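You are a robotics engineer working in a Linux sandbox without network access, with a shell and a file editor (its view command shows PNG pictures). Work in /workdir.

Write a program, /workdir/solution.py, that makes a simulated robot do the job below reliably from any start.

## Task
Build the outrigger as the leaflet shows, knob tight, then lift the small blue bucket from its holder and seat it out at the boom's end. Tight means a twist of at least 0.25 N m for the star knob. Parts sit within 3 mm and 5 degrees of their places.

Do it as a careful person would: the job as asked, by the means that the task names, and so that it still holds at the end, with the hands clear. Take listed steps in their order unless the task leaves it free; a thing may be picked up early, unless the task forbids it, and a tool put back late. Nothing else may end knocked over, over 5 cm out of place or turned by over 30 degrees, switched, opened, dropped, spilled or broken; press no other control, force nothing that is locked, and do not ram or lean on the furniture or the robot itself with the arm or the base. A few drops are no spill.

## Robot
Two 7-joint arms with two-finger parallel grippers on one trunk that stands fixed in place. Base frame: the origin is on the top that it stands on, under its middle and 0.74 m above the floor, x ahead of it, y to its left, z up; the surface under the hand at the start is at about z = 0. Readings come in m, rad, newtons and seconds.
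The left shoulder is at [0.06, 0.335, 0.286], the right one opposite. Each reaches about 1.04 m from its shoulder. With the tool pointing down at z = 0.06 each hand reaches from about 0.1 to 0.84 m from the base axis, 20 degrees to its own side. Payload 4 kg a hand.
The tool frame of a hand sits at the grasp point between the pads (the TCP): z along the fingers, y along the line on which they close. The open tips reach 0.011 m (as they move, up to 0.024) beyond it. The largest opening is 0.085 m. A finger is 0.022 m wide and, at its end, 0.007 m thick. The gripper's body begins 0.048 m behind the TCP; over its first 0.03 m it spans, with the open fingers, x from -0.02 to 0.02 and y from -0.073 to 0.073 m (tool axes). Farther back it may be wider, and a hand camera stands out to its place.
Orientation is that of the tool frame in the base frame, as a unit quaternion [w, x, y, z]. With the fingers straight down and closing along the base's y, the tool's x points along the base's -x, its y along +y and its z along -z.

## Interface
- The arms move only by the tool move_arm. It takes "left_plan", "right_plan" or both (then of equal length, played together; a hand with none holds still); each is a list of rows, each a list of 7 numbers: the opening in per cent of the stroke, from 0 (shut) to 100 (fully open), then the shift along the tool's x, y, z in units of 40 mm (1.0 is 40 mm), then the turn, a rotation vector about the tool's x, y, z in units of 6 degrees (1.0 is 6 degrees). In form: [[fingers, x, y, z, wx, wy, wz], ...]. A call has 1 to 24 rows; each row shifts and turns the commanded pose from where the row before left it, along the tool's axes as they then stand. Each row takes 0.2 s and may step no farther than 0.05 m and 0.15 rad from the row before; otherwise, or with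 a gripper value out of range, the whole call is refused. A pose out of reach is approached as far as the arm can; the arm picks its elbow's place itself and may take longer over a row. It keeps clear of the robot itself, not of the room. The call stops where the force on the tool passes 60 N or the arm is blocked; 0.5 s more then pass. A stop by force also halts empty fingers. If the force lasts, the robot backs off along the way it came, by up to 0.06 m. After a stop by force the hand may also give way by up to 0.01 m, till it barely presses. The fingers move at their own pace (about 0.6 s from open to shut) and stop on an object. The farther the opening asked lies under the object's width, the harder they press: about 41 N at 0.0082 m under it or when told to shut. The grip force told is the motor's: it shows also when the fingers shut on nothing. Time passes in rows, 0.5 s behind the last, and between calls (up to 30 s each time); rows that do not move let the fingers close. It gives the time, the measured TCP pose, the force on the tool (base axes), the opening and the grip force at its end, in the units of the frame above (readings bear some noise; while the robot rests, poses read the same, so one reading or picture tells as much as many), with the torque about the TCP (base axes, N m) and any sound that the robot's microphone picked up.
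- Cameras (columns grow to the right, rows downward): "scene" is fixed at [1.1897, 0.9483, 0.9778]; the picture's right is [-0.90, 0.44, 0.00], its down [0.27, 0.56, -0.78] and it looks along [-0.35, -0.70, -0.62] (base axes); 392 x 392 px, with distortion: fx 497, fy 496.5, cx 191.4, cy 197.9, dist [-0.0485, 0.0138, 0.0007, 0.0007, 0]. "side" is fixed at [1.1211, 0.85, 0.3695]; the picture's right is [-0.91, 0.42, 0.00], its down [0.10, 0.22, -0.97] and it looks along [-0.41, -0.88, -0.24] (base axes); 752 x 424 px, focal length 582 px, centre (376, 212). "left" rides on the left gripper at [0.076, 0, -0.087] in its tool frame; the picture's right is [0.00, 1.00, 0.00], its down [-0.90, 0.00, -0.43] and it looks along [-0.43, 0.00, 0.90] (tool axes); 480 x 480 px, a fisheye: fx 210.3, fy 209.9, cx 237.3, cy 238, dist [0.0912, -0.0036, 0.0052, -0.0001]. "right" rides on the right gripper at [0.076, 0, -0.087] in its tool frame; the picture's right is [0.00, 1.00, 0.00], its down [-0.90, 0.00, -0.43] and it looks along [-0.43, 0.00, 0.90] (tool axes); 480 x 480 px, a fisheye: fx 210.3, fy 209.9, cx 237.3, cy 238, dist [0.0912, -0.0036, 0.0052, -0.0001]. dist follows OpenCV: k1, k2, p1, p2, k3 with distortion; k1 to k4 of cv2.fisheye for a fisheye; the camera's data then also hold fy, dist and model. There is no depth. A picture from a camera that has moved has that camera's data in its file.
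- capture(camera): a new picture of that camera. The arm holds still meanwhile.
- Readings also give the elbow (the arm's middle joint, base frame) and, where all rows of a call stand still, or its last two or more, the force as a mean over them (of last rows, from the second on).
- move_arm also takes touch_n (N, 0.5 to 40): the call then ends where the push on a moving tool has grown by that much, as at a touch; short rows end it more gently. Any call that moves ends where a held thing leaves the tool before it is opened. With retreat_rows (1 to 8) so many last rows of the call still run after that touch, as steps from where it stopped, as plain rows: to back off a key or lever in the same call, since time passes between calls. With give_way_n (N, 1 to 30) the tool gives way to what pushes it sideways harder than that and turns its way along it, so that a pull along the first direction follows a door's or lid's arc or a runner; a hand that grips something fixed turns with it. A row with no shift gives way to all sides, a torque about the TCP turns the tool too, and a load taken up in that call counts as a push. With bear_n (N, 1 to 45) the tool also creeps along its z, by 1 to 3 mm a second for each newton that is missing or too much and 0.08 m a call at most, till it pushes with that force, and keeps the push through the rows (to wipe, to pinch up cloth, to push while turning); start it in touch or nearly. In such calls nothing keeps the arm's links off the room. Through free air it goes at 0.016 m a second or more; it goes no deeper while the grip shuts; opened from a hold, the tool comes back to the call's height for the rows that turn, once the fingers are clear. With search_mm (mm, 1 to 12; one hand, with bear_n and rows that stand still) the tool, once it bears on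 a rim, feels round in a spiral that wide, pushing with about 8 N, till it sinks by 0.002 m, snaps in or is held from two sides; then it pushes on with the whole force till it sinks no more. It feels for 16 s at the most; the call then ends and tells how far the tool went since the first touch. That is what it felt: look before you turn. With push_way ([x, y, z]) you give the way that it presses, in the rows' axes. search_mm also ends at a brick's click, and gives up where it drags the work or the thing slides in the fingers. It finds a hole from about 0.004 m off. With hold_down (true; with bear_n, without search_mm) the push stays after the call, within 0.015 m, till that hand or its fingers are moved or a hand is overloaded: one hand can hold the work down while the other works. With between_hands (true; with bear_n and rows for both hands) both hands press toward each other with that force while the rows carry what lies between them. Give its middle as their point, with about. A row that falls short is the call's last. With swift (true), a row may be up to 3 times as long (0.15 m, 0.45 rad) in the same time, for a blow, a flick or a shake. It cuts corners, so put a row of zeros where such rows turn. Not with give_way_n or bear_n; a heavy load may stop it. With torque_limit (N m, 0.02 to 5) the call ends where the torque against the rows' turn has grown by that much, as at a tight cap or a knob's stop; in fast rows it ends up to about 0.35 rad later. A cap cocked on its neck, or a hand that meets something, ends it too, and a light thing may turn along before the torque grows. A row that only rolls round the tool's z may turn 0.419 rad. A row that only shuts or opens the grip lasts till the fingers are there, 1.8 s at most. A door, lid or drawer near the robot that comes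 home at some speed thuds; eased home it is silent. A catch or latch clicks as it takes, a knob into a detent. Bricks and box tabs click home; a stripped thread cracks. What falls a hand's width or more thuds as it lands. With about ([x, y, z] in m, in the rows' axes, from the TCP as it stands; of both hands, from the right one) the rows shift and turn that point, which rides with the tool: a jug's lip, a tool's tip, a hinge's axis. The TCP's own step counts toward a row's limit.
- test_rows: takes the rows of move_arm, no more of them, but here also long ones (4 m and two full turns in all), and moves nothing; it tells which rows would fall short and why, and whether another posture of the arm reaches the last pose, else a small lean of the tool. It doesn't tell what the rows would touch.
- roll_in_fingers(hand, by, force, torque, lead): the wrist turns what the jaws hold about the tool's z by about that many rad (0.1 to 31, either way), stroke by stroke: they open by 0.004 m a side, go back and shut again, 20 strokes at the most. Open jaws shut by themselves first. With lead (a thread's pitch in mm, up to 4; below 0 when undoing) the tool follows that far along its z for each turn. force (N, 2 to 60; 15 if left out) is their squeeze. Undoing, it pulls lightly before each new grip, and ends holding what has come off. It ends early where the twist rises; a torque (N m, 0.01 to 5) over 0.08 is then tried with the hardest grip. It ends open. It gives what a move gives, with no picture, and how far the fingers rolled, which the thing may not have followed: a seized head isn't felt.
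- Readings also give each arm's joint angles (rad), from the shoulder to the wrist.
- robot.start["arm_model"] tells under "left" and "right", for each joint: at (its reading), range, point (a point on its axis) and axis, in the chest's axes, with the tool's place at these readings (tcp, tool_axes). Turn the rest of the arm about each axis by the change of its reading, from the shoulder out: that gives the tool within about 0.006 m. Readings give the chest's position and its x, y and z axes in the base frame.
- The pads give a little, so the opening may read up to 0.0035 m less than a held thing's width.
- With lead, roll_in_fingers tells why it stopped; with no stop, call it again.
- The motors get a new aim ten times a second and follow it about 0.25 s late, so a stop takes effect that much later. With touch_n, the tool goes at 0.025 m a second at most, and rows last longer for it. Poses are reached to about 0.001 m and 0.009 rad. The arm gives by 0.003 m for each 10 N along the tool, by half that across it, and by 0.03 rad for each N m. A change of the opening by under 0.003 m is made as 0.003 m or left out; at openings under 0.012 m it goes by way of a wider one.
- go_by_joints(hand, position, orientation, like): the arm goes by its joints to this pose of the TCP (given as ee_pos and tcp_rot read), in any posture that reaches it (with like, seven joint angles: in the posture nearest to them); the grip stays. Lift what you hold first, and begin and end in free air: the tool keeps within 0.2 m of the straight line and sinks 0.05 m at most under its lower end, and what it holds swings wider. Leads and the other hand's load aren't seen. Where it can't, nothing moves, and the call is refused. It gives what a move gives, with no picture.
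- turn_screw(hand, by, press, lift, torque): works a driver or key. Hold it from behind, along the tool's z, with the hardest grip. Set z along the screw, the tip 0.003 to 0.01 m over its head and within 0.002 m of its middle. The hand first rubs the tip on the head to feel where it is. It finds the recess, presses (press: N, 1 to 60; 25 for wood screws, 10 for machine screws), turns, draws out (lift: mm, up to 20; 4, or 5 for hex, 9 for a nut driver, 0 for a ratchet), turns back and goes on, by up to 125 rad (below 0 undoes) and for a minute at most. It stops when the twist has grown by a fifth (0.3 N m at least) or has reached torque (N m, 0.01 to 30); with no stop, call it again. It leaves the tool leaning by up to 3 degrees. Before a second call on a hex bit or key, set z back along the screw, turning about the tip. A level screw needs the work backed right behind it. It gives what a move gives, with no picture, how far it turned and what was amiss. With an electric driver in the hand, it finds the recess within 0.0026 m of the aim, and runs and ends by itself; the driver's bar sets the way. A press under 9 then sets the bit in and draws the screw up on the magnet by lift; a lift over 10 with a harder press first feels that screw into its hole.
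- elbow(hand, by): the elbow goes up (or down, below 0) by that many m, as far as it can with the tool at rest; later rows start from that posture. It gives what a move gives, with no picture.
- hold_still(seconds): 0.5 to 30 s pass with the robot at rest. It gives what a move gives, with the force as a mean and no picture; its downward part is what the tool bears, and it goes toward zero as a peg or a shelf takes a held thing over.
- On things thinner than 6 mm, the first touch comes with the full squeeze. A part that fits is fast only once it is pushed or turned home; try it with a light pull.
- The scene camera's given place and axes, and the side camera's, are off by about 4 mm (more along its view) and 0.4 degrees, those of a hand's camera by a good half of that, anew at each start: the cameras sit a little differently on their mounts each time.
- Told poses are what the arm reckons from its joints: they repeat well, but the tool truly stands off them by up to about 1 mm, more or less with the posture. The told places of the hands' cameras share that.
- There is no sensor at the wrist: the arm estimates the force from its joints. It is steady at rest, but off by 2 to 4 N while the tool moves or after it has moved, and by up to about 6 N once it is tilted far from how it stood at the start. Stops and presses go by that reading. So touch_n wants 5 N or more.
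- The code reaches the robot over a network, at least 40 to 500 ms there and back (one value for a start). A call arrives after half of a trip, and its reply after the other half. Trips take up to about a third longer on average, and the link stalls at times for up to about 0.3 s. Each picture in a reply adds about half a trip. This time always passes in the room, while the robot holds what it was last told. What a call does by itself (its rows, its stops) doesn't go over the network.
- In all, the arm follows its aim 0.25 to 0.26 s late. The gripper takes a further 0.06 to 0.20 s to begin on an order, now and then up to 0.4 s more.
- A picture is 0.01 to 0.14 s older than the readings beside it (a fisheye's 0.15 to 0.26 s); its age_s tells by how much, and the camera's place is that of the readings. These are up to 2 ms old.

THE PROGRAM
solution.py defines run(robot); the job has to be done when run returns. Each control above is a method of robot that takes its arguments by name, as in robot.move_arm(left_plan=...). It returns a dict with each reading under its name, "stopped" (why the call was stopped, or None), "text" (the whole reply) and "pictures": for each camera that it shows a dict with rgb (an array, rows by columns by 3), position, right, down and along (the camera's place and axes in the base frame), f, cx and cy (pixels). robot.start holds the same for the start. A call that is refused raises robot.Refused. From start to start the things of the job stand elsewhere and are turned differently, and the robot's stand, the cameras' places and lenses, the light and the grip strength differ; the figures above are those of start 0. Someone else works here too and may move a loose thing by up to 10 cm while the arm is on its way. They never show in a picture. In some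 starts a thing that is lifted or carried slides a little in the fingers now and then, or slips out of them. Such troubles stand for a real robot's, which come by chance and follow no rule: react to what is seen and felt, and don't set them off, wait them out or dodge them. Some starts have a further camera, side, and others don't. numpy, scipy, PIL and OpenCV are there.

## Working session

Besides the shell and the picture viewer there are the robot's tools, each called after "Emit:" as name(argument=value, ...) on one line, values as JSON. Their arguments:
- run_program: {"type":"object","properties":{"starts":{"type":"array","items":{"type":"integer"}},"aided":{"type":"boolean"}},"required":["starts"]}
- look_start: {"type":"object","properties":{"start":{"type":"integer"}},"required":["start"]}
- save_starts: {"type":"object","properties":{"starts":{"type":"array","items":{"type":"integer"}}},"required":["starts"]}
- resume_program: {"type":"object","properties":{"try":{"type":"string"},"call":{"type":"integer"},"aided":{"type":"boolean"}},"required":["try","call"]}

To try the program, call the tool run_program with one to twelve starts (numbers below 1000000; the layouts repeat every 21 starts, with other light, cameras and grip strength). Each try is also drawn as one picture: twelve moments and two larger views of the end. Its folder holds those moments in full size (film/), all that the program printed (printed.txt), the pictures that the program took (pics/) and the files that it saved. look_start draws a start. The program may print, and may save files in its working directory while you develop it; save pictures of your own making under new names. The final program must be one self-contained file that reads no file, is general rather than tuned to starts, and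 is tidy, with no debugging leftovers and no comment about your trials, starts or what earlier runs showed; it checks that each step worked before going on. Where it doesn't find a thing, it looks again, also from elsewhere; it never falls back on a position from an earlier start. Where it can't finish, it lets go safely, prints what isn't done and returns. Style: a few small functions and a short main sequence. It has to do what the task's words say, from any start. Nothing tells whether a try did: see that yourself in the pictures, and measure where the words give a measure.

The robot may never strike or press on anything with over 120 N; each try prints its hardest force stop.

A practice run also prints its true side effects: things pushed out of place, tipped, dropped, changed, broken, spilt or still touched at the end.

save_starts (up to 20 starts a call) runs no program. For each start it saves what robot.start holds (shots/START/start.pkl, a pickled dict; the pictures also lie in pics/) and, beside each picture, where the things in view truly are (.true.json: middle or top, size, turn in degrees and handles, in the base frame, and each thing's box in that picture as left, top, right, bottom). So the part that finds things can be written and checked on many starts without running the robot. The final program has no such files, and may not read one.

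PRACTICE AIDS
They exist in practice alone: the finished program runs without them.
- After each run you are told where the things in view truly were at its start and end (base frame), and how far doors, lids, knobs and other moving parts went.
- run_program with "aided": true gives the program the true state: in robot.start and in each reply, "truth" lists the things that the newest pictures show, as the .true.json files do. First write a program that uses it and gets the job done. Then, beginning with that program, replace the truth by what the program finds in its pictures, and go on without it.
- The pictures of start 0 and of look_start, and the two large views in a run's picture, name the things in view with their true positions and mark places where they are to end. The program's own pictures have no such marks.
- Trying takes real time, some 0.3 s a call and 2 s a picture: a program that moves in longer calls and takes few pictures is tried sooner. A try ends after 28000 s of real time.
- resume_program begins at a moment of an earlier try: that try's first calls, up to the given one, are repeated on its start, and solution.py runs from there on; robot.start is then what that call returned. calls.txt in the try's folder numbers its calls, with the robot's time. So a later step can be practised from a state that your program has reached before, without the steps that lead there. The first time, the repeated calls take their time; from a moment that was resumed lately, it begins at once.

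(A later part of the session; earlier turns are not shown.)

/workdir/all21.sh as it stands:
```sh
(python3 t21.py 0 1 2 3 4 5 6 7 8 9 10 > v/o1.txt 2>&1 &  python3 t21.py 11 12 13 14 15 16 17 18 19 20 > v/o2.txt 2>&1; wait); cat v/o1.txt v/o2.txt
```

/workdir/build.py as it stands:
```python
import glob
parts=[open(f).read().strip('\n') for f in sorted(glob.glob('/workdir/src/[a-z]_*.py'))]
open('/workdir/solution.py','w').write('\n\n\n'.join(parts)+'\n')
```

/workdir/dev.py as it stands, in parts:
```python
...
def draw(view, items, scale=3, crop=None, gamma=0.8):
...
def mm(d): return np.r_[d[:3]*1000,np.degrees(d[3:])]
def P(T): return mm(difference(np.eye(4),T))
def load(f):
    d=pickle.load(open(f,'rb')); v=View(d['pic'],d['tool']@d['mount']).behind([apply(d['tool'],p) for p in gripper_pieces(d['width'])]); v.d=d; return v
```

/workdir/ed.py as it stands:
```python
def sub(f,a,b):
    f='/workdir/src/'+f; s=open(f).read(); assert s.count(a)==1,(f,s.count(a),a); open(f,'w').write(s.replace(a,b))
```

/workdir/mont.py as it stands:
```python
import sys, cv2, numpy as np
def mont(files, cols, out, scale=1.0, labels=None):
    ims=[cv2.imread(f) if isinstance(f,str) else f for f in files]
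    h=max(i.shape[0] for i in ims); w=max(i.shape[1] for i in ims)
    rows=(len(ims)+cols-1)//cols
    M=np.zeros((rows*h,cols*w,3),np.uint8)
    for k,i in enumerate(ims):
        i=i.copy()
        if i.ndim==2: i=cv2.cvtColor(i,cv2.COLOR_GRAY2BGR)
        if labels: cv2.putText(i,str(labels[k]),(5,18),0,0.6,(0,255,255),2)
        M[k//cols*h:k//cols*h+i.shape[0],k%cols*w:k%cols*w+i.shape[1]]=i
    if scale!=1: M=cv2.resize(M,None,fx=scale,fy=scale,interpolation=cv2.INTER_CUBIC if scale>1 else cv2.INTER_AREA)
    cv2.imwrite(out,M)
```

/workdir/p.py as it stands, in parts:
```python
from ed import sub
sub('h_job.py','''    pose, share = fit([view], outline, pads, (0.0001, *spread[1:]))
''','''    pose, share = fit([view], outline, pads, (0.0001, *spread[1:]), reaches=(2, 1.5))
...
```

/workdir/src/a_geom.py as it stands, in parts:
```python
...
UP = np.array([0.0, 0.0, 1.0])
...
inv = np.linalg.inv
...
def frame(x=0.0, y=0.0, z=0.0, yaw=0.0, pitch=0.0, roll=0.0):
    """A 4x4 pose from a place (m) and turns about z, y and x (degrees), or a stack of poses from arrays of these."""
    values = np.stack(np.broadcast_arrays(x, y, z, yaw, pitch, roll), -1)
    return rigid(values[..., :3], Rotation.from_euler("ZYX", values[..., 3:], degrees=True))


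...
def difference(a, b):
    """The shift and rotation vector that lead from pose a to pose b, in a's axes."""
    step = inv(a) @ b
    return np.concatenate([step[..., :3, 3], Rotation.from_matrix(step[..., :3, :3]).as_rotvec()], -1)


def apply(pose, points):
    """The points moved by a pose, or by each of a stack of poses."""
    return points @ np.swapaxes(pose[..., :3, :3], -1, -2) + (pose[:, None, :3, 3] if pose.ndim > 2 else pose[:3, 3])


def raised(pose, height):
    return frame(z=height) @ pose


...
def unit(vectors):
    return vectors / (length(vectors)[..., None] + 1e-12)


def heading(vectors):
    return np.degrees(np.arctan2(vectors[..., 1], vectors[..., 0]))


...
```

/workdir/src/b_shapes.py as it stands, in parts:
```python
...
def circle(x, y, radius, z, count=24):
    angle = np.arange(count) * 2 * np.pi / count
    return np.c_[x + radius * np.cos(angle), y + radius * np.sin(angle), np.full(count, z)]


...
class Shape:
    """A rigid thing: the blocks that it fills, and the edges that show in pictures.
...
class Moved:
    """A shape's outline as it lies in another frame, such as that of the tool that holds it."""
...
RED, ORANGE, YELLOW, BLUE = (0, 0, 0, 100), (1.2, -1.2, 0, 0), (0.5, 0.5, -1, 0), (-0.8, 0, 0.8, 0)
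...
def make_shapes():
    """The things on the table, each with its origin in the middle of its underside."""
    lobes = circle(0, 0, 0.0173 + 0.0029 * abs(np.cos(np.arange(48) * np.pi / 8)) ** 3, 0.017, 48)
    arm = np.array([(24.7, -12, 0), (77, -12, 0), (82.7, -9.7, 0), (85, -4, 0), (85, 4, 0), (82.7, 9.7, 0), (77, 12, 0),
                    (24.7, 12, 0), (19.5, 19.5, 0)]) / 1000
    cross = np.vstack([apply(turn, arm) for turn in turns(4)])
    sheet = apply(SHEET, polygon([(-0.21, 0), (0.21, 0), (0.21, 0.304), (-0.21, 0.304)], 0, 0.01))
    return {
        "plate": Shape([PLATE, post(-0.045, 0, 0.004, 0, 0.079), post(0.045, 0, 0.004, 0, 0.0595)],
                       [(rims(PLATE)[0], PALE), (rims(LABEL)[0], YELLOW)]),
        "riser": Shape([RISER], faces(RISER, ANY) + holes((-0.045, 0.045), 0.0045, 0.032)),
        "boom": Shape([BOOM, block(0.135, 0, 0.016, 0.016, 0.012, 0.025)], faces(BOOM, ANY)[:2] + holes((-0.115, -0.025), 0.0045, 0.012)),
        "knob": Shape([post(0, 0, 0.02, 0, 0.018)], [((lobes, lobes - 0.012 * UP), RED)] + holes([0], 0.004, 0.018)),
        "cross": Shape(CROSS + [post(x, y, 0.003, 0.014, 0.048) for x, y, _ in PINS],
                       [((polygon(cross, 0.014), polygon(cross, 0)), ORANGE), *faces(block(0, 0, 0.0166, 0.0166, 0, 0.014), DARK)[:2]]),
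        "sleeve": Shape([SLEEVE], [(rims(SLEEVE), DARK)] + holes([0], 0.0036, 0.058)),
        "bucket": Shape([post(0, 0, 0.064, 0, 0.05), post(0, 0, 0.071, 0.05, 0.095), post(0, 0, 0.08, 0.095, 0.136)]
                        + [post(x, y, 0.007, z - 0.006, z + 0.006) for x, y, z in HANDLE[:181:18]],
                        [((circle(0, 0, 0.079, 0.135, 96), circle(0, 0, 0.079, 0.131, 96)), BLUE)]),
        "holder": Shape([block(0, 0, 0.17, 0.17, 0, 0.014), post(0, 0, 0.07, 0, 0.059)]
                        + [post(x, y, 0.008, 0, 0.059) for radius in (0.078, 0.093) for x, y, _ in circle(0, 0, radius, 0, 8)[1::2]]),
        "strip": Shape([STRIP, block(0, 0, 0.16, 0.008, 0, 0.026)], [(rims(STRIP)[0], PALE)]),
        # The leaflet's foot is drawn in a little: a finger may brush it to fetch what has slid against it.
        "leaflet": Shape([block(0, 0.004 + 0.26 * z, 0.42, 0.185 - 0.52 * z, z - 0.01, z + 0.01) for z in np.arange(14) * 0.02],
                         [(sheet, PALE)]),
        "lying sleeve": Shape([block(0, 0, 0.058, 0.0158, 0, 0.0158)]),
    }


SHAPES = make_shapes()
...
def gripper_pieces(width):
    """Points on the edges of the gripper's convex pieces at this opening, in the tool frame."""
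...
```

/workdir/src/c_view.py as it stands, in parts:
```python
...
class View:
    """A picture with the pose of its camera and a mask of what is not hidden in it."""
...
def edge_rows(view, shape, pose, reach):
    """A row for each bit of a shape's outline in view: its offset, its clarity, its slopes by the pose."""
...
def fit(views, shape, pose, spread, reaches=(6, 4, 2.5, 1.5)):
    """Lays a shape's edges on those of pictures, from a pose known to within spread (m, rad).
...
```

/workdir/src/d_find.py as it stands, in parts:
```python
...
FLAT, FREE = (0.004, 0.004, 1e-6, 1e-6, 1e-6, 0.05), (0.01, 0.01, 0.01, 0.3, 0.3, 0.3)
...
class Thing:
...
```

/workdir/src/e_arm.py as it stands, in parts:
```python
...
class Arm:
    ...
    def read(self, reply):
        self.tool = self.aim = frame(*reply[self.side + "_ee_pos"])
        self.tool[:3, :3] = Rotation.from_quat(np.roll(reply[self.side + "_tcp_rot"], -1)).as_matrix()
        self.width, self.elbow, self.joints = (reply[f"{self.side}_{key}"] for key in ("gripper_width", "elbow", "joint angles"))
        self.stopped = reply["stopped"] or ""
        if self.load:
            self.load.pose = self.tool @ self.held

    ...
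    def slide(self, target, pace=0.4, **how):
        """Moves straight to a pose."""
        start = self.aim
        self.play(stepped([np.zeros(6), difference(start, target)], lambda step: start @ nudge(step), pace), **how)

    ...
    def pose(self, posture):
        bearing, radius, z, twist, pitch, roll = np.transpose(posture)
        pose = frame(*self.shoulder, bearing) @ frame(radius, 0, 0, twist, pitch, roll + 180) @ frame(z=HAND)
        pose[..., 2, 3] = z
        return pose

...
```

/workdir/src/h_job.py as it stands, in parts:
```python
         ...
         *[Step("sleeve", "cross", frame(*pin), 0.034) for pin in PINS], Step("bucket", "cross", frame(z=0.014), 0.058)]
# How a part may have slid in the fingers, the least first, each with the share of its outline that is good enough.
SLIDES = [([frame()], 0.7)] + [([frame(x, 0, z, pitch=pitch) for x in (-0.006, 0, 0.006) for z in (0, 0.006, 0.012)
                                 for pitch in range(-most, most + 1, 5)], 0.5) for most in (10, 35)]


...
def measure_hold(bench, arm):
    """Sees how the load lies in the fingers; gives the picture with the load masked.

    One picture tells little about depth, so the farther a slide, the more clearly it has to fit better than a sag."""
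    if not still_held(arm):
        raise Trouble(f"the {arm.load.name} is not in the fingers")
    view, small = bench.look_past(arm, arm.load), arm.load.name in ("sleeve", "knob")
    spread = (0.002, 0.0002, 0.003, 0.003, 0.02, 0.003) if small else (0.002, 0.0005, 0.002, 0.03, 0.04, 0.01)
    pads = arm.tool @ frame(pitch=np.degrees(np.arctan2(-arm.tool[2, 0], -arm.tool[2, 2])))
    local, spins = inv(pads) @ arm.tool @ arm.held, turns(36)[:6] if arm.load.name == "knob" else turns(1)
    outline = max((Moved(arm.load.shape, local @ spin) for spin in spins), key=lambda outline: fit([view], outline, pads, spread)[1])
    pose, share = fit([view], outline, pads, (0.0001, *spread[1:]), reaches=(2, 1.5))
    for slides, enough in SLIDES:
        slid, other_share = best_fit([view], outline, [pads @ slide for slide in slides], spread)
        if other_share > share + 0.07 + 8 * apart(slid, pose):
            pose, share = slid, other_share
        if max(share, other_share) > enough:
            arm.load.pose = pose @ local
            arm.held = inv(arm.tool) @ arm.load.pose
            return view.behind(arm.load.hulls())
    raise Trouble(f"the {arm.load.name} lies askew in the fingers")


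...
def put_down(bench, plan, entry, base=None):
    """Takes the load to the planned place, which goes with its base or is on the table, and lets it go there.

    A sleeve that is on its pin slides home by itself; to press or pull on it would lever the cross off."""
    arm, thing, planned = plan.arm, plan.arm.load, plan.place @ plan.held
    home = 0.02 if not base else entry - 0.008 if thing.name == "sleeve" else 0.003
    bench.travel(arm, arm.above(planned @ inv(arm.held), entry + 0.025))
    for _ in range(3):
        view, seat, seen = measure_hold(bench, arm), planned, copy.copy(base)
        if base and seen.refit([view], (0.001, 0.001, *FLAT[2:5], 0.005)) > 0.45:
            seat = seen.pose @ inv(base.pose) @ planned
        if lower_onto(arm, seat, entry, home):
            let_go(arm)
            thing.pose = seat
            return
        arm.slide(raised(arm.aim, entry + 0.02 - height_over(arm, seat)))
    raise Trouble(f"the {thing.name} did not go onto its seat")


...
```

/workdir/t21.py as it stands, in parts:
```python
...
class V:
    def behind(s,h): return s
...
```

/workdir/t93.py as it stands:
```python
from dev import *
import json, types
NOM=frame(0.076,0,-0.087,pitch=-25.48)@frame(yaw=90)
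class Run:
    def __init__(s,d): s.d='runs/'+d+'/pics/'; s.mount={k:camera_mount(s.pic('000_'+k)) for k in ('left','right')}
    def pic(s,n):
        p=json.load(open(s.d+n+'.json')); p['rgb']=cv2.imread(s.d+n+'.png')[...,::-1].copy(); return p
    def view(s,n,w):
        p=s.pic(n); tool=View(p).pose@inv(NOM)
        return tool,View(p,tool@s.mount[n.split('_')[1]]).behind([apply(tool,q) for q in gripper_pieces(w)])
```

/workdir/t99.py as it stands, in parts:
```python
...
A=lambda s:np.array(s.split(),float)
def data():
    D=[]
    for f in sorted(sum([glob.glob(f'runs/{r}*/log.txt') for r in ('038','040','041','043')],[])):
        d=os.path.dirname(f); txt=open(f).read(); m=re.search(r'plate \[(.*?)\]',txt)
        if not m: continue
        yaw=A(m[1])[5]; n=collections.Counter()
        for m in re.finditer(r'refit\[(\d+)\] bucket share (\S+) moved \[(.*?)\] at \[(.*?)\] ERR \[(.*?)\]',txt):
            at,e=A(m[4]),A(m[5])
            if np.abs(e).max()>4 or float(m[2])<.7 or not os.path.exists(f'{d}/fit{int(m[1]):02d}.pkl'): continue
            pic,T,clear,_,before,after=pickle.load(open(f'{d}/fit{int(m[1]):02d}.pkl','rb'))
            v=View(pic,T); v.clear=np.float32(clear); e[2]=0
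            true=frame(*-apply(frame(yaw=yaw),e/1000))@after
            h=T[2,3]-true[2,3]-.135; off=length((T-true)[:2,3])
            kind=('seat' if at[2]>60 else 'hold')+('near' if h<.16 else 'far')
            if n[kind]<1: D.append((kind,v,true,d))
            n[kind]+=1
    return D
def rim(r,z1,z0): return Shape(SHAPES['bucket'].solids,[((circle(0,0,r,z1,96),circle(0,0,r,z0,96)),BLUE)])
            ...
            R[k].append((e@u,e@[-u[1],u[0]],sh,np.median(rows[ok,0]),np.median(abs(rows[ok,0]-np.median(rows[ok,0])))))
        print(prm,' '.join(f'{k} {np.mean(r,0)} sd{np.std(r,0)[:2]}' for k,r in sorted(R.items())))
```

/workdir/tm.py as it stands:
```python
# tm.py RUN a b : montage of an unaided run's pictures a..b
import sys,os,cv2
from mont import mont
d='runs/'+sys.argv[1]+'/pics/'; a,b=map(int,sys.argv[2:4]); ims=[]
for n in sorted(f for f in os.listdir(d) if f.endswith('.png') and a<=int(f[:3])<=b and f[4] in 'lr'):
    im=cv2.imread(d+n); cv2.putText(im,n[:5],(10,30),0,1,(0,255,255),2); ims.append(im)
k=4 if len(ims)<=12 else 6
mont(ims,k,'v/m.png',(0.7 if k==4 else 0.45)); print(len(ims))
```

```bash
cd /workdir && cat > t100.py <<'E'
from t99 import *
import dev
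D=data(); H=[]
for f in sorted(sum([glob.glob(f'runs/{r}*/log.txt') for r in ('040','041','043')],[])):
    d=os.path.dirname(f); txt=open(f).read(); m=re.search(r'plate \[(.*?)\]',txt); yaw=A(m[1])[5]
    ms=list(re.finditer(r'hold\[(\d+)\] bucket moved \[(.*?)\] w \S+ ERR \[(.*?)\]',txt))
    if len(ms)==2:
        hs=[pickle.load(open(f'{d}/hold{int(m[1]):02d}.pkl','rb')) for m in ms]
        true=[apply(h[2]@h[6],np.array([0,0,.068]))-apply(frame(yaw=yaw),A(m[3])/1000) for h,m in zip(hs,ms)]
        H.append((hs,true))
class Ar: pass
class Bn:
    def look_past(s,a,t): return a.view
for prm in [(.079,.135,.131),(.08,.134,.131),(.08,.134,.130),(.08,.134,.132),(.0795,.134,.131),(.0795,.1335,.131),(.08,.1345,.131)]:
    s=rim(*prm); R=collections.defaultdict(list)
    for k,v,true,d in D:
        p,sh=fit([v],s,true,FLAT); u=unit((true-v.pose)[:2,3]); e=(p-true)[:2,3]*1000
        rows=edge_rows(v,s,p,1.5); ok=rows[:,1]>.1
        R[k].append((e@u,e@[-u[1],u[0]],sh,np.median(rows[ok,0]),np.median(abs(rows[ok,0]-np.median(rows[ok,0])))))
    print(prm,' '.join(f'{k} {np.mean(r,0)} sd{np.std(r,0)[:2]}' for k,r in sorted(R.items())))
    E=[]
    for hs,true in H:
        held=hs[0][5]
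        for (pic,T,tool,w,_,_,_),tr in zip(hs,true):
            a=Ar(); a.tool=tool; a.view=View(pic,T).behind([apply(tool,q) for q in gripper_pieces(w)]); a.held=held; a.width=w; a.span=.0087; a.load=Thing('bucket',tool@held,s)
            measure_hold(Bn(),a); held=a.held
        c=apply(a.load.pose,np.array([0,0,.068])); u=unit((c-tool[:3,3])*(1,1,0)); w=np.cross(UP,u); e=(c-tr)*1000
        eb=(a.load.pose[:3,3]-c)*1000
        E.append((e@u,e@w,e[2],eb@u,eb@w))
    print('    hold',len(E),np.mean(E,0),np.std(E,0))
E
python3 t100.py | sed 's/  */ /g'
```

```text
(0.079, 0.135, 0.131) holdnear [-0.88 0.12 0.91 0.26 0.19] sd[0.76 0.55] seatfar [ 0.63 -0.14 1. 0.38 0.12] sd[0.21 0.52] seatnear [-0.87 0.09 0.92 0.29 0.18] sd[0.66 0.52]
 hold 29 [-0.22 0.31 -0.18 0.06 0.07] [0.44 0.48 0.5 0.3 0.58]
(0.08, 0.134, 0.131) holdnear [ 0.12 0.13 0.92 -0.08 0.22] sd[0.75 0.56] seatfar [ 0.73 -0.17 1. -0.17 0.11] sd[0.2 0.54] seatnear [ 0.1 0.09 0.91 -0.08 0.21] sd[0.65 0.52]
 hold 29 [ 0.93 0.6 -0.31 0.29 0.09] [0.44 0.91 0.53 0.36 0.56]
(0.08, 0.134, 0.13) holdnear [ 0.2 0.13 0.92 -0.09 0.2 ] sd[0.76 0.57] seatfar [ 0.73 -0.17 1. -0.17 0.11] sd[0.2 0.54] seatnear [ 0.16 0.1 0.91 -0.09 0.2 ] sd[0.66 0.53]
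 hold 29 [ 0.91 0.61 -0.22 0.19 0.07] [0.44 0.93 0.46 0.31 0.57]
(0.08, 0.134, 0.132) holdnear [ 0.04 0.13 0.91 -0.06 0.24] sd[0.75 0.56] seatfar [ 0.73 -0.17 1. -0.17 0.11] sd[0.2 0.54] seatnear [ 0.03 0.1 0.9 -0.07 0.23] sd[0.67 0.52]
 hold 29 [ 0.95 0.57 -0.37 0.34 0.1 ] [0.52 0.9 0.66 0.48 0.54]
(0.0795, 0.134, 0.131) holdnear [-0.12 0.11 0.92 0.36 0.2 ] sd[0.75 0.56] seatfar [ 0.68 -0.15 1. 0.21 0.12] sd[0.22 0.54] seatnear [-0.13 0.08 0.91 0.37 0.19] sd[0.66 0.51]
 hold 29 [0.44 0.44 0.19 0.22 0.08] [0.43 0.62 0.55 0.39 0.55]
(0.0795, 0.1335, 0.131) holdnear [0.12 0.1 0.92 0.63 0.19] sd[0.75 0.55] seatfar [ 0.7 -0.16 1. 0.35 0.12] sd[0.22 0.53] seatnear [0.12 0.07 0.91 0.62 0.18] sd[0.67 0.51]
 hold 29 [0.45 0.42 0.65 0.27 0.08] [0.43 0.62 0.59 0.43 0.56]
(0.08, 0.1345, 0.131) holdnear [-0.14 0.14 0.92 -0.36 0.23] sd[0.75 0.57] seatfar [ 0.72 -0.17 0.99 -0.28 0.11] sd[0.21 0.54] seatnear [-0.15 0.1 0.91 -0.34 0.22] sd[0.66 0.53]
 hold 29 [ 0.92 0.61 -0.77 0.23 0.08] [0.43 0.91 0.47 0.32 0.56]
```

```bash
cd /workdir && sed -n 86,108p src/f_plan.py && cat > t101.py <<'E'
from t99 import *
H=[]
for f in sorted(sum([glob.glob(f'runs/{r}*/log.txt') for r in ('040','041','043')],[])):
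    d=os.path.dirname(f); txt=open(f).read(); m=re.search(r'plate \[(.*?)\]',txt); yaw=A(m[1])[5]
    ms=list(re.finditer(r'hold\[(\d+)\] bucket moved \[(.*?)\] w \S+ ERR \[(.*?)\]',txt))
    if len(ms)==2:
        hs=[pickle.load(open(f'{d}/hold{int(m[1]):02d}.pkl','rb')) for m in ms]
        true=[apply(h[2]@h[6],np.array([0,0,.068]))-apply(frame(yaw=yaw),A(m[3])/1000) for h,m in zip(hs,ms)]
        H.append((hs,true))
class Ar: pass
class Bn:
    def look_past(s,a,t): return a.view
def outward(held):
    t=inv(held)[:3,3]; return frame(yaw=heading(t)-90)   # y towards the tool
if __name__=='__main__':
  s=rim(.08,.134,.131); R=[]
  for hs,true in H:
    h0=hs[0][5]; Z=outward(h0); row=[]
    for (pic,T,tool,w,_,_,_),tr in zip(hs,true):
        v=View(pic,T).behind([apply(tool,q) for q in gripper_pieces(w)])
        nom=tool@h0@Z; pads=nom@frame(0,.072,.118)
        p,sh=fit([v],Moved(s,inv(pads)@nom),pads,(.003,.003,.003,.05,.05,.01),reaches=(9,6,4,2.5,1.5))
        row+=[*(apply(inv(nom),tr)-(0,0,.068))*1000,*mm(difference(pads,p))[:5],sh,*(apply(inv(nom),apply(p@inv(pads)@nom,np.array([0,0,.068])))-apply(inv(nom),tr))*1000]
    R.append(row)
  R=np.array(R); print(np.median(R,0).reshape(2,-1)); print((1.48*np.median(abs(R-np.median(R,0)),0)).reshape(2,-1))
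E
python3 t101.py
```

```text
WIDTHS = {"riser": 0.036, "boom": 0.034, "knob": 0.04, "cross": 0.024, "sleeve": 0.0158, "bucket": 0.0087}
SYMMETRY = {"riser": 2, "boom": 1, "knob": 72, "cross": 4, "sleeve": 36, "bucket": 1}
# How far the line of closing may slope on a flat part (degrees): as a rule, and at need.
ROLLS = {"riser": (9, 17), "boom": (9, 9), "cross": (0, 8), "knob": (0, 4)}
# Where the finger tips go on each part (the camera is on the side of x), and how little that is liked.
HOLDS = {"riser": [(frame(x, 0, 0.007), 15 * abs(x)) for x in (0, -0.025, 0.025, -0.05, 0.05)],
         "boom": [(frame(x, 0, 0.0015, yaw), 50 * abs(x - 0.003) + (yaw == 0) / 2)
                  for x in (0.003, -0.007, 0.013, -0.017, 0.023) for yaw in (180, 0)],
         "knob": [(frame(z=0.004), 0)],
         "cross": [(frame(0.045, 0, 0.003, yaw), (yaw == 0) * 1.5) for yaw in (180, 0)],
         "sleeve": [(frame(z=0.038), 0)],
         "bucket": [(frame(yaw=turn) @ frame(0, 0.072, 0.107, roll=-8.5) @ frame(yaw=yaw), abs(turn) / 150)
                    for turn in (-60, -40, -20, 0, 20, 40, 60, 160, 180, -160) for yaw in (0, 180)]}
# Where a fallen part can be pinched (the jaws close along y), how wide it is there, and how little that is liked.
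PINCHES = {"riser": [(frame(x, 0, 0.016, roll=roll), span, 20 * abs(x))
                     for x in (0, -0.025, 0.025, -0.05, 0.05) for roll, span in ((0, 0.036), (90, 0.032))],
           "boom": [(frame(x, 0, 0.006, roll=roll), span, 20 * abs(x))
                    for x in (0.003, -0.007, 0.013, -0.017, 0.023, -0.032, 0.038) for roll, span in ((0, 0.034), (90, 0.012))],
           "knob": [(turn @ frame(z=0.01), 0.04, 0) for turn in turns(24)[:12]],
           "cross": [(turn @ frame(0.045, 0, 0.007, roll=roll), span, 0) for turn in turns(4) for roll, span in ((0, 0.024), (90, 0.014))],
           "sleeve": [(turn @ frame(z=0.043), 0.0158, 0) for turn in turns(24)[:12]] + [(frame(z=0.029, roll=90), 0.058, 3)],
           "bucket": [(turn @ frame(0, 0.073, 0.118, roll=-8.5), 0.0087, 0) for turn in turns(24) if abs(turn[0, 0]) > 0.3]}
# Where the hands may meet to pass a part.
[[ 0.32  2.04 -2.02  0.7   1.02 -2.26  0.09 -0.39  0.86  0.49 -0.96 -0.29]
 [ 0.21  2.16 -2.09  0.7   1.11 -2.1   0.23 -0.4   0.86  0.67 -0.97 -0.33]]
[[0.63 0.5  0.64 1.09 0.24 0.77 0.21 0.33 0.06 0.67 0.38 0.46]
 [0.79 0.97 0.78 0.95 0.23 0.73 0.21 0.39 0.06 0.95 0.51 0.37]]
```

```bash
cd /workdir && sed -n '/^class Shape/,/^class Moved/p' src/b_shapes.py && cat > t102.py <<'E'
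from t101 import *
D=data()
def rim2(r1,z1,r0,z0): return Shape(SHAPES['bucket'].solids,[((circle(0,0,r1,z1,96),circle(0,0,r0,z0,96)),BLUE)])
def test(prm,dy=0,dz=0):
    s=rim2(*np.array(prm)/1000); R=collections.defaultdict(list)
    for k,v,true,d in D:
        p,sh=fit([v],s,true,FLAT); u=unit((true-v.pose)[:2,3]); e=(p-true)[:2,3]*1000
        rows=edge_rows(v,s,p,1.5); ok=rows[:,1]>.1
        R[k[4:]].append((e@u,sh,np.median(rows[ok,0]),np.median(abs(rows[ok,0]-np.median(rows[ok,0])))))
    E=[]
    for (hs,true),VV in zip(H,V):
        held=hs[0][5]; Z=outward(held); held=held@Z@frame(0,dy/1000,dz/1000)@inv(Z)
        for (pic,T,tool,w,_,_,_),tr,v in zip(hs,true,VV):
            a=Ar(); a.tool=tool; a.view=v; a.held=held; a.width=w; a.span=.0087; a.load=Thing('bucket',tool@held,s)
            measure_hold(Bn(),a); held=a.held
        c=apply(a.load.pose,np.array([0,0,.068])); u=unit((c-tool[:3,3])*(1,1,0)); w=np.cross(UP,u); e=(c-tr)*1000
        rows=edge_rows(v,s,a.load.pose,1.5); ok=rows[:,1]>.1
        E.append((e@u,e@w,e[2],np.mean(ok&(abs(rows[:,0]-np.median(rows[ok,0]))<.7)),np.median(rows[ok,0])))
    print(prm,dy,dz,' '.join(f'{k} {np.mean(r,0)} sd{np.std(r,0)[0]:.2f}' for k,r in sorted(R.items())),'hold',np.mean(E,0),np.std(E,0)[:3],flush=True)
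V=[[View(pic,T).behind([apply(tool,q) for q in gripper_pieces(w)]) for pic,T,tool,w,*_ in hs] for hs,_ in H]
if __name__=='__main__':
  for prm in [(79,135,79,131),(78.5,135,80,133),(78,135.5,80,133),(79,134.5,80,133),(79,134.5,80,131),(79,134,80,132),(78.5,135,80,131),(79,135,80.5,132)]: test(prm)
E
python3 t102.py | sed 's/  */ /g'
```

```text
class Shape:
    """A rigid thing: the blocks that it fills, and the edges that show in pictures.

    Each edge is a flat loop or a pair of rims, with a tint: the mix of red, green, blue and redness
    that is larger inside it than outside (all zero: any change of colour counts)."""

    def __init__(self, solids, edges=()):
        self.solids, self.edges = np.array(solids), edges
        self.hulls = [np.vstack(rims(solid, step=0.012)) for solid in solids]
        self.skin = np.unique(np.vstack(self.hulls).round(3), axis=0)
        self.radius = length(self.skin[:, :2]).max()

    def outline(self, eye):
        lines = [silhouette(*edge, eye) if isinstance(edge, tuple) else face(edge, eye) for edge, _ in self.edges]
        return np.vstack(lines), np.repeat([tint for _, tint in self.edges], [len(line) for line in lines], 0)


class Moved:
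(79, 135, 79, 131) 0 0 far [0.63 1. 0.38 0.12] sd0.21 near [-0.87 0.92 0.27 0.19] sd0.71 hold [-0.22 0.31 -0.18 0.84 0.17] [0.44 0.48 0.5 ]
(78.5, 135, 80, 133) 0 0 far [0.73 1. 0.07 0.11] sd0.21 near [0.06 0.91 0.24 0.17] sd0.72 hold [0.24 0.35 0.21 0.82 0.1 ] [0.55 0.58 0.84]
(78, 135.5, 80, 133) 0 0 far [0.73 1. 0.07 0.11] sd0.21 near [0.02 0.92 0.21 0.17] sd0.71 hold [0.09 0.31 0.19 0.81 0.08] [0.6 0.54 0.87]
(79, 134.5, 80, 133) 0 0 far [0.73 1. 0.07 0.11] sd0.21 near [0.11 0.91 0.26 0.18] sd0.72 hold [0.43 0.42 0.21 0.82 0.12] [0.59 0.66 0.92]
(79, 134.5, 80, 131) 0 0 far [0.65 1. 0.48 0.11] sd0.21 near [0.14 0.92 0.32 0.21] sd0.71 hold [-0.21 0.41 0.71 0.82 0.11] [0.45 0.53 0.61]
(79, 134, 80, 132) 0 0 far [0.76 1. 0.32 0.11] sd0.21 near [0.4 0.92 0.56 0.17] sd0.72 hold [0.24 0.42 0.87 0.81 0.11] [0.58 0.63 0.85]
(78.5, 135, 80, 131) 0 0 far [0.76 1. 0.56 0.11] sd0.20 near [0.1 0.88 0.31 0.24] sd0.71 hold [-0.53 0.34 0.87 0.81 0.09] [0.47 0.5 0.67]
(79, 135, 80.5, 132) 0 0 far [ 0.77 0.99 -0.07 0.12] sd0.20 near [ 0.29 0.93 -0.12 0.2 ] sd0.70 hold [0.34 0.53 0.05 0.81 0.07] [0.49 0.74 0.74]
```

```bash
cd /workdir && python3 - <<'E' | sed 's/  */ /g'
from t102 import *
for prm in [(78,135.5,80,133),(78.5,135.3,80,132.5),(78.5,135.5,80.2,132)]:
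  for dy,dz in ((2.1,0),(2.1,-2),(1.5,0)): test(prm,dy,dz)
test((79,135,79,131),2.1,0)
E
```

```text
(78, 135.5, 80, 133) 2.1 0 far [0.73 1. 0.07 0.11] sd0.21 near [0.02 0.92 0.21 0.17] sd0.71 hold [ 0.09 0.27 -0.06 0.8 -0.04] [0.55 0.52 0.64]
(78, 135.5, 80, 133) 2.1 -2 far [0.73 1. 0.07 0.11] sd0.21 near [0.02 0.92 0.21 0.17] sd0.71 hold [ 0.06 0.22 -0.15 0.77 -0.01] [0.52 0.5 0.51]
(78, 135.5, 80, 133) 1.5 0 far [0.73 1. 0.07 0.11] sd0.21 near [0.02 0.92 0.21 0.17] sd0.71 hold [0.09 0.29 0.03 0.82 0. ] [0.52 0.54 0.73]
(78.5, 135.3, 80, 132.5) 2.1 0 far [0.74 1. 0.19 0.12] sd0.21 near [-0.11 0.93 0.15 0.19] sd0.71 hold [-0.22 0.28 0.11 0.8 -0.03] [0.51 0.5 0.54]
(78.5, 135.3, 80, 132.5) 2.1 -2 far [0.74 1. 0.19 0.12] sd0.21 near [-0.11 0.93 0.15 0.19] sd0.71 hold [-0.2 0.26 0.04 0.79 -0.03] [0.49 0.48 0.49]
(78.5, 135.3, 80, 132.5) 1.5 0 far [0.74 1. 0.19 0.12] sd0.21 near [-0.11 0.93 0.15 0.19] sd0.71 hold [-0.15 0.3 0.11 0.8 -0. ] [0.5 0.5 0.6]
(78.5, 135.5, 80.2, 132) 2.1 0 far [0.75 0.99 0.16 0.11] sd0.22 near [-0.03 0.92 -0.01 0.22] sd0.71 hold [-0.31 0.32 0.12 0.78 -0.05] [0.52 0.5 0.5 ]
(78.5, 135.5, 80.2, 132) 2.1 -2 far [0.75 0.99 0.16 0.11] sd0.22 near [-0.03 0.92 -0.01 0.22] sd0.71 hold [-0.29 0.26 -0. 0.78 -0.03] [0.49 0.45 0.46]
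(78.5, 135.5, 80.2, 132) 1.5 0 far [0.75 0.99 0.16 0.11] sd0.22 near [-0.03 0.92 -0.01 0.22] sd0.71 hold [-0.27 0.33 0.09 0.8 0. ] [0.52 0.49 0.52]
(79, 135, 79, 131) 2.1 0 far [0.63 1. 0.38 0.12] sd0.21 near [-0.87 0.92 0.27 0.19] sd0.71 hold [-0.26 0.27 -0.11 0.85 0.02] [0.47 0.46 0.46]
```

```bash
cd /workdir && cat >> t98.py <<'E'
ok=np.hypot(R[:,6],R[:,7])<2.5; R=R[ok]
for w in (0,.5,1): d=w*R[:,2:4]+(1-w)*R[:,10:12]-R[:,4:6]; e=w*R[:,2:4]+(1-w)*R[:,10:12]-R[:,14:16]; print(w,d.mean(0).round(2).tolist(),d.std(0).round(2).tolist(),e.mean(0).round(2).tolist(),e.std(0).round(2).tolist())
E
python3 t98.py 038 040 041 043 | tail -3; python3 - <<'E' | sed 's/  */ /g'
from t102 import *
test((78,135.5,80,132.5),2,0); test((78.3,135.4,80,132.6),2,0)
E
```

```text
0 [-0.11, -0.14] [0.65, 0.47] [0.3, -0.59] [0.92, 0.6]
0.5 [0.02, -0.23] [0.5, 0.48] [0.43, -0.69] [0.81, 0.55]
1 [0.15, -0.33] [0.55, 0.58] [0.56, -0.79] [0.83, 0.59]
(78, 135.5, 80, 132.5) 2 0 far [0.74 1. 0.19 0.12] sd0.21 near [0.01 0.93 0.26 0.2 ] sd0.71 hold [-0.21 0.26 0.22 0.79 -0.03] [0.5 0.55 0.66]
(78.3, 135.4, 80, 132.6) 2 0 far [0.74 1. 0.17 0.12] sd0.20 near [-0.07 0.93 0.19 0.19] sd0.71 hold [-0.17 0.29 0.1 0.8 -0.03] [0.51 0.54 0.61]
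```

```bash
cd /workdir && python3 - <<'E'
from ed import sub
sub('b_shapes.py','[((circle(0, 0, 0.079, 0.135, 96), circle(0, 0, 0.079, 0.131, 96)), BLUE)]','[((circle(0, 0, 0.078, 0.1355, 96), circle(0, 0, 0.08, 0.133, 96)), BLUE)]')
sub('f_plan.py','frame(0, 0.072, 0.107, roll=-8.5)','frame(0, 0.07, 0.107, roll=-8.5)')
E
ls runs/045_start3027/pics | tail -2; python3 tm.py 045_start3027 235 400
```

```text
312_right.json
312_right.png
25
```

View /workdir/v/m.png

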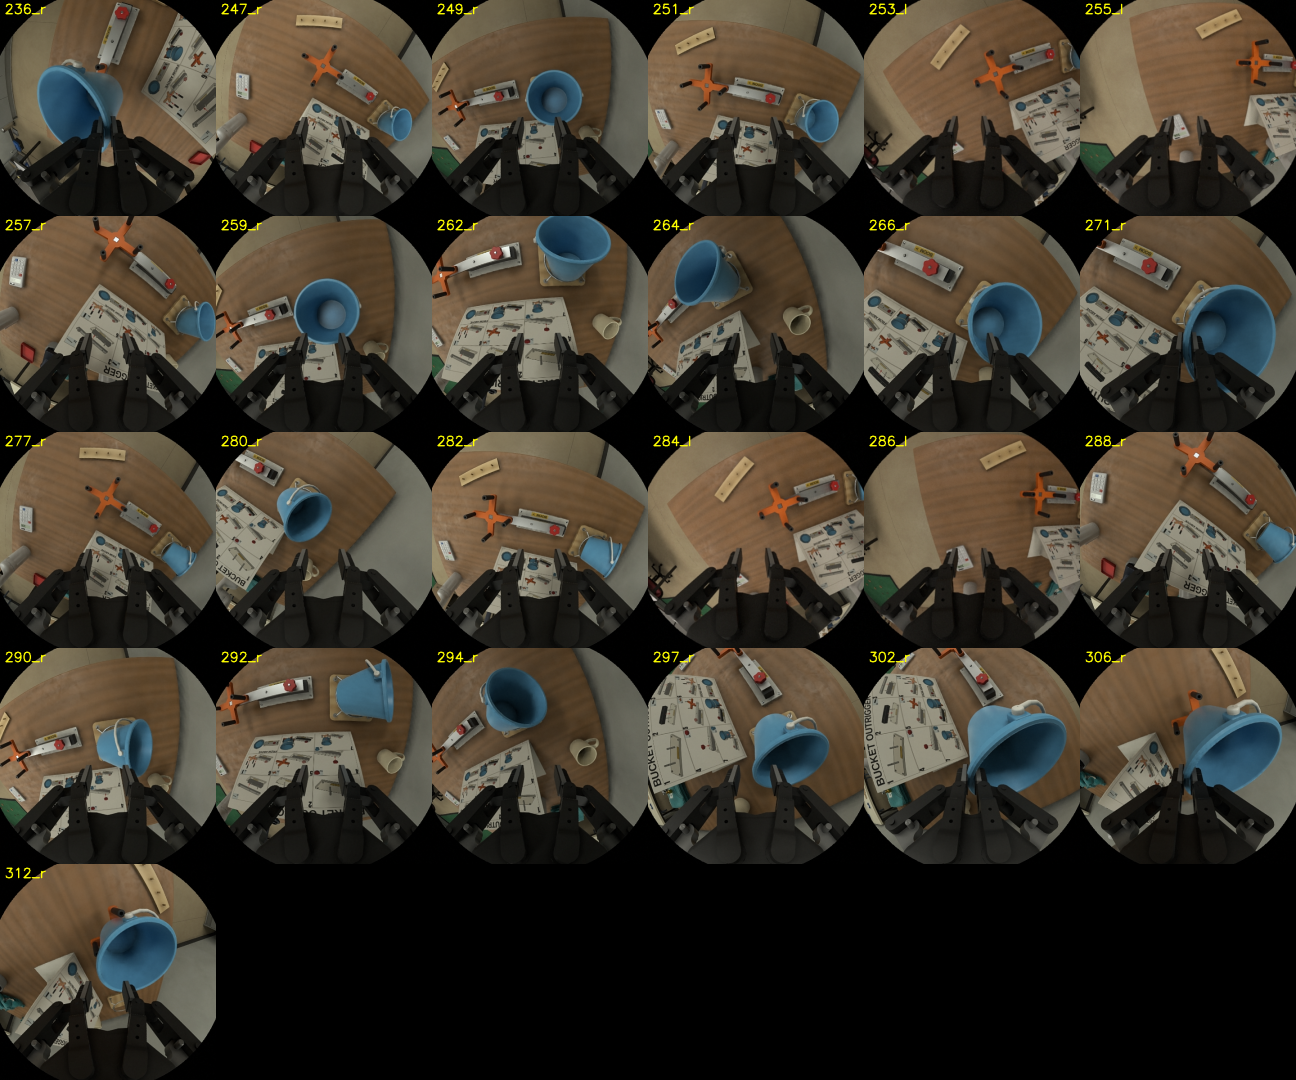

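```bash
cd /workdir && cat > t103.py <<'E'
from t93 import *
r=Run('045_start3027'); names=sorted(f[:-4] for f in os.listdir(r.d) if f.endswith('.png')); i=names.index('236_right'); print(names[i-3:i+1])
t0,v=r.view(names[i-2],.04); b0,s=fit([v],SHAPES['bucket'],frame(.557,-.474,.014,87),FLAT); print(P(b0),s)
t1,v1=r.view(names[i-1],.0077); t2,v2=r.view(names[i],.0077)
held=inv(raised(t1,-.06))@b0
class A: pass
class B:
    def look_past(s,a,t): return a.view
ims=[]
for t,v in ((t1,v1),(t2,v2)):
    a=A(); a.tool=t; a.view=v; a.held=held; a.width=.0077; a.span=.0087; a.load=Thing('bucket',t@held); before=a.load.pose
    try: measure_hold(B(),a)
    except Trouble as e: print(e)
    held=a.held; print(P(before),P(a.load.pose)); ims.append(draw(v,[('bucket',a.load.pose)],2))
pads=t@frame(pitch=np.degrees(np.arctan2(-t[2,0],-t[2,2]))); local=inv(pads)@before; o=Moved(SHAPES['bucket'],local)
res=sorted([(*fit([v],o,pads@frame(x,0,z,pitch=p),(.004,.001,.004,.05,.08,.02),reaches=(12,8,5,2.5,1.5)),) for x in (-.01,0,.01) for z in (-.005,.005,.015) for p in range(-60,61,6)],key=lambda q:-q[1])
for p,s in res[:4]: print(mm(difference(pads,p)),s)
ims.append(draw(v,[('bucket',res[0][0]@local)],2))
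mont(ims,3,'v/m.png',0.55)
E
python3 t103.py
```

```text
['225_right', '227_right', '233_right', '236_right']
[ 556.28 -474.62   14.     -0.      0.     87.04] 0.9390243902439024
[ 556.28 -474.62   74.     -0.      0.     87.04] [ 551.42 -475.5    72.33    0.85    1.86   87.1 ]
the bucket lies askew in the fingers
[604.83 -14.85 154.39   0.12   1.    88.34] [604.83 -14.85 154.39   0.12   1.    88.34]
[  0.5    0.65   3.78 -15.76   0.02  -0.23] 0.9558823529411765
[ -0.47   0.64   3.73 -15.74   0.23   0.44] 0.9558823529411765
[ -1.2    0.53   3.97 -15.73   0.37   0.94] 0.9552238805970149
[  4.02   0.42   3.78 -15.78  -0.82  -2.82] 0.9552238805970149
```

View /workdir/v/m.png

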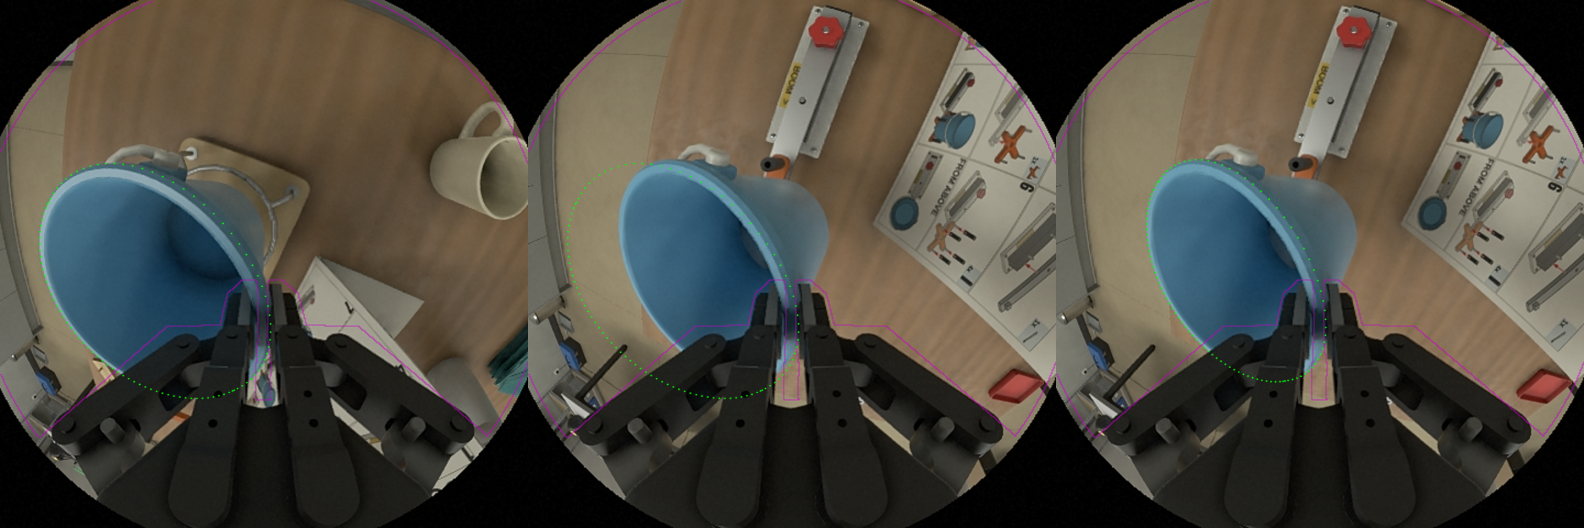

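```bash
cd /workdir && python3 tm.py 045_start3033 262 400
```

```text
17
```

View /workdir/v/m.png

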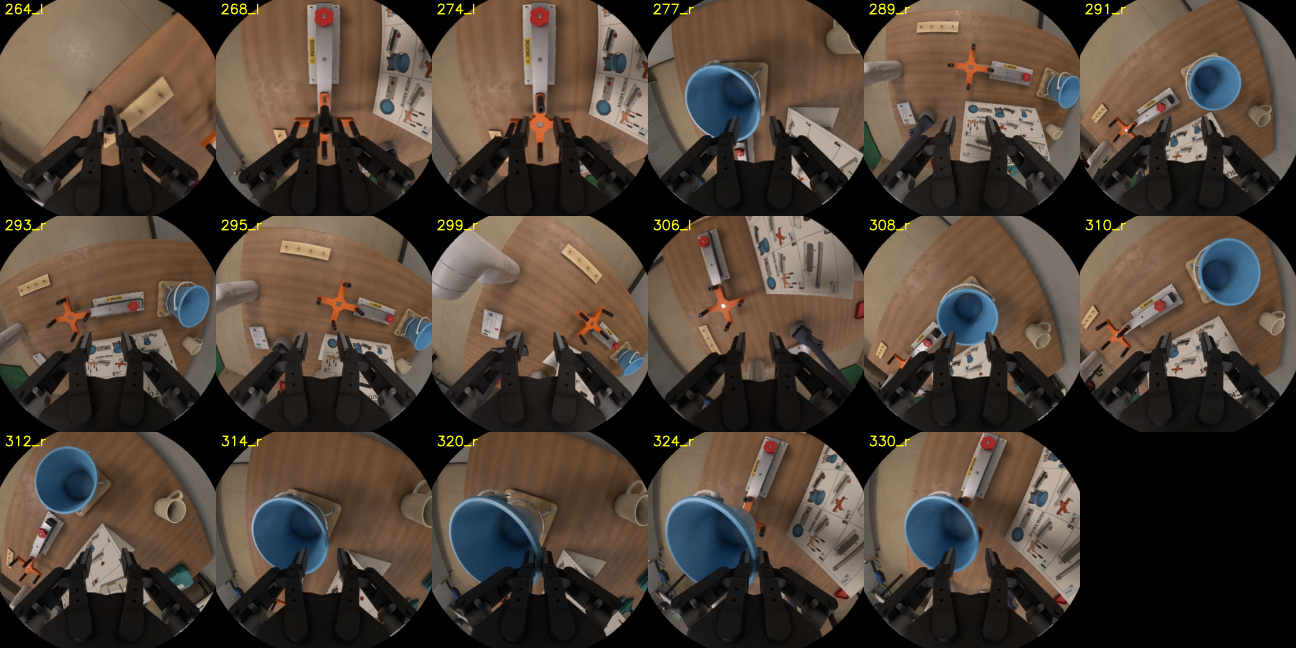

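```bash
cd /workdir && python3 - <<'E'
from ed import sub
sub('h_job.py','''# How a part may have slid in the fingers, the least first, each with the share of its outline that is good enough.
SLIDES = [([frame()], 0.7)] + [([frame(x, 0, z, pitch=pitch) for x in (-0.006, 0, 0.006) for z in (0, 0.006, 0.012)
                                 for pitch in range(-most, most + 1, 5)], 0.5) for most in (10, 35)]
''','''# How a part may have slid in the fingers, a little or a lot, and how the bucket may have drooped on its pinched rim.
SLIDES = [[frame(x, 0, z, pitch=pitch) for x in (-0.006, 0, 0.006) for z in (0, 0.006, 0.012) for pitch in range(-most, most + 1, 5)]
          for most in (10, 35)]
DROOPS = [frame(z=z, roll=roll) for z in (0, 0.005) for roll in range(-28, 29, 4)]
''')
sub('h_job.py','''    for slides, enough in SLIDES:
''','''    for slides, enough in zip([DROOPS if arm.load.name == "bucket" else [frame()], *SLIDES], (0.7, 0.5, 0.5)):
''')
sub('h_job.py','''    A sleeve that is on its pin slides home by itself; to press or pull on it would lever the cross off."""''','''    A load that has tilted in the fingers is first set level and looked at again. A sleeve that is on its pin
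    slides home by itself; to press or pull on it would lever the cross off."""''')
sub('h_job.py','''    for _ in range(3):
        view, seat, seen = measure_hold(bench, arm), planned, copy.copy(base)
''','''    for _ in range(4):
        view, seat, seen = measure_hold(bench, arm), planned, copy.copy(base)
        if base and thing.pose[2, 2] < 0.99:
            arm.slide(raised(planned, entry + 0.025) @ inv(arm.held), touch_n=12)
            continue
''')
E
python3 t103.py | head -4; time python3 - <<'E' | sed 's/  */ /g'
from t102 import *
test((78,135.5,80,133),2,0)
E
grep -n "SLIDES" *.py | grep -v solution | head
```

```text
['225_right', '227_right', '233_right', '236_right']
[ 556.28 -474.62   14.     -0.      0.     87.04] 0.9390243902439024
[ 556.28 -474.62   74.     -0.      0.     87.04] [ 551.15 -475.62   72.45    0.9     2.03   87.1 ]
[604.56 -14.97 154.51   0.17   1.17  88.34] [568.05 -28.09 136.02   7.51  16.96  87.65]
(78, 135.5, 80, 133) 2 0 far [0.73 1. 0.07 0.11] sd0.21 near [0.02 0.92 0.21 0.17] sd0.71 hold [-0.05 0.27 0.02 0.81 -0.01] [0.97 0.56 0.86]
e2.py:2:sub('h_job.py','''SLIDES = [frame(x, 0, z, pitch=pitch) for x in (-0.006, 0, 0.006) for z in (0, 0.006, 0.012) for pitch in range(-10, 11, 5)]
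e2.py:4:SLIDES = [([frame()], 0.7)] + [([frame(x, 0, z, pitch=pitch) for x in (-0.006, 0, 0.006) for z in (0, 0.006, 0.012)
e2.py:7:sub('h_job.py','''    slid, other_share = best_fit([view], outline, [pads @ slide for slide in SLIDES] if share < 0.7 else [pads], spread)
e2.py:11:''','''    for slides, enough in SLIDES:
t82.py:15:    for slides, enough in SLIDES:
t92.py:9:    for slides, enough in SLIDES:
real	0m14.199s
user	0m13.779s
sys	0m0.579s
```

```bash
cd /workdir && python3 - <<'E'
from ed import sub
sub('h_job.py','''SLIDES = [[frame(x, 0, z, pitch=pitch) for x in (-0.006, 0, 0.006) for z in (0, 0.006, 0.012) for pitch in range(-most, most + 1, 5)]
          for most in (10, 35)]
''','''SLIDES, SWINGS = ([frame(x, 0, z, pitch=pitch) for x in (-0.006, 0, 0.006) for z in (0, 0.006, 0.012)
                   for pitch in range(-most, most + 1, 5)] for most in (10, 35))
''')
sub('h_job.py','''zip([DROOPS if arm.load.name == "bucket" else [frame()], *SLIDES], (0.7, 0.5, 0.5)):''','''(([frame()], 0.7), (SLIDES + DROOPS * (arm.load.name == "bucket"), 0.5), (SWINGS, 0.5)):''')
E
python3 t103.py | sed -n 4p; python3 - <<'E' | sed 's/  */ /g'
from t102 import *
test((78,135.5,80,133),2,0); test((78,135.5,80,133),2,-2); test((78,135.5,80,132.5),2,-1)
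E
timeout 500 bash all21.sh > v/o3.txt; grep -c . v/o3.txt; grep -c FAIL v/o3.txt; grep -o "buck[^|(]*" v/o3.txt | sort | uniq -c | sort -rn | head -30 | tr '\n' ' '
```

```text
[604.83 -14.85 154.39   0.12   1.    88.34] [568.07 -28.11 136.05   7.53  16.95  87.64]
(78, 135.5, 80, 133) 2 0 far [0.73 1. 0.07 0.11] sd0.21 near [0.02 0.92 0.21 0.17] sd0.71 hold [ 0.07 0.28 -0.04 0.8 -0.03] [0.58 0.54 0.67]
(78, 135.5, 80, 133) 2 -2 far [0.73 1. 0.07 0.11] sd0.21 near [0.02 0.92 0.21 0.17] sd0.71 hold [ 0.05 0.22 -0.07 0.8 -0.03] [0.53 0.48 0.59]
(78, 135.5, 80, 132.5) 2 -1 far [0.74 1. 0.19 0.12] sd0.21 near [0.01 0.93 0.26 0.2 ] sd0.71 hold [-0.2 0.25 0.22 0.8 -0.03] [0.51 0.54 0.63]
21
0
      8 buck:r c0.4        5 buck:r c0.2        4 buck:r c0.3        1 buck:r c2.9        1 buck:r c1.2        1 buck:r c0.1        1 buck:l c0.4  
```

```bash
cd /workdir && python3 build.py && cp solution.py old/solution_046.py && cp stub.py solution.py && cat stub.py
```

```text
import sys; sys.path.insert(0,'/workdir')
import wrap
def run(robot): wrap.go(robot)
```

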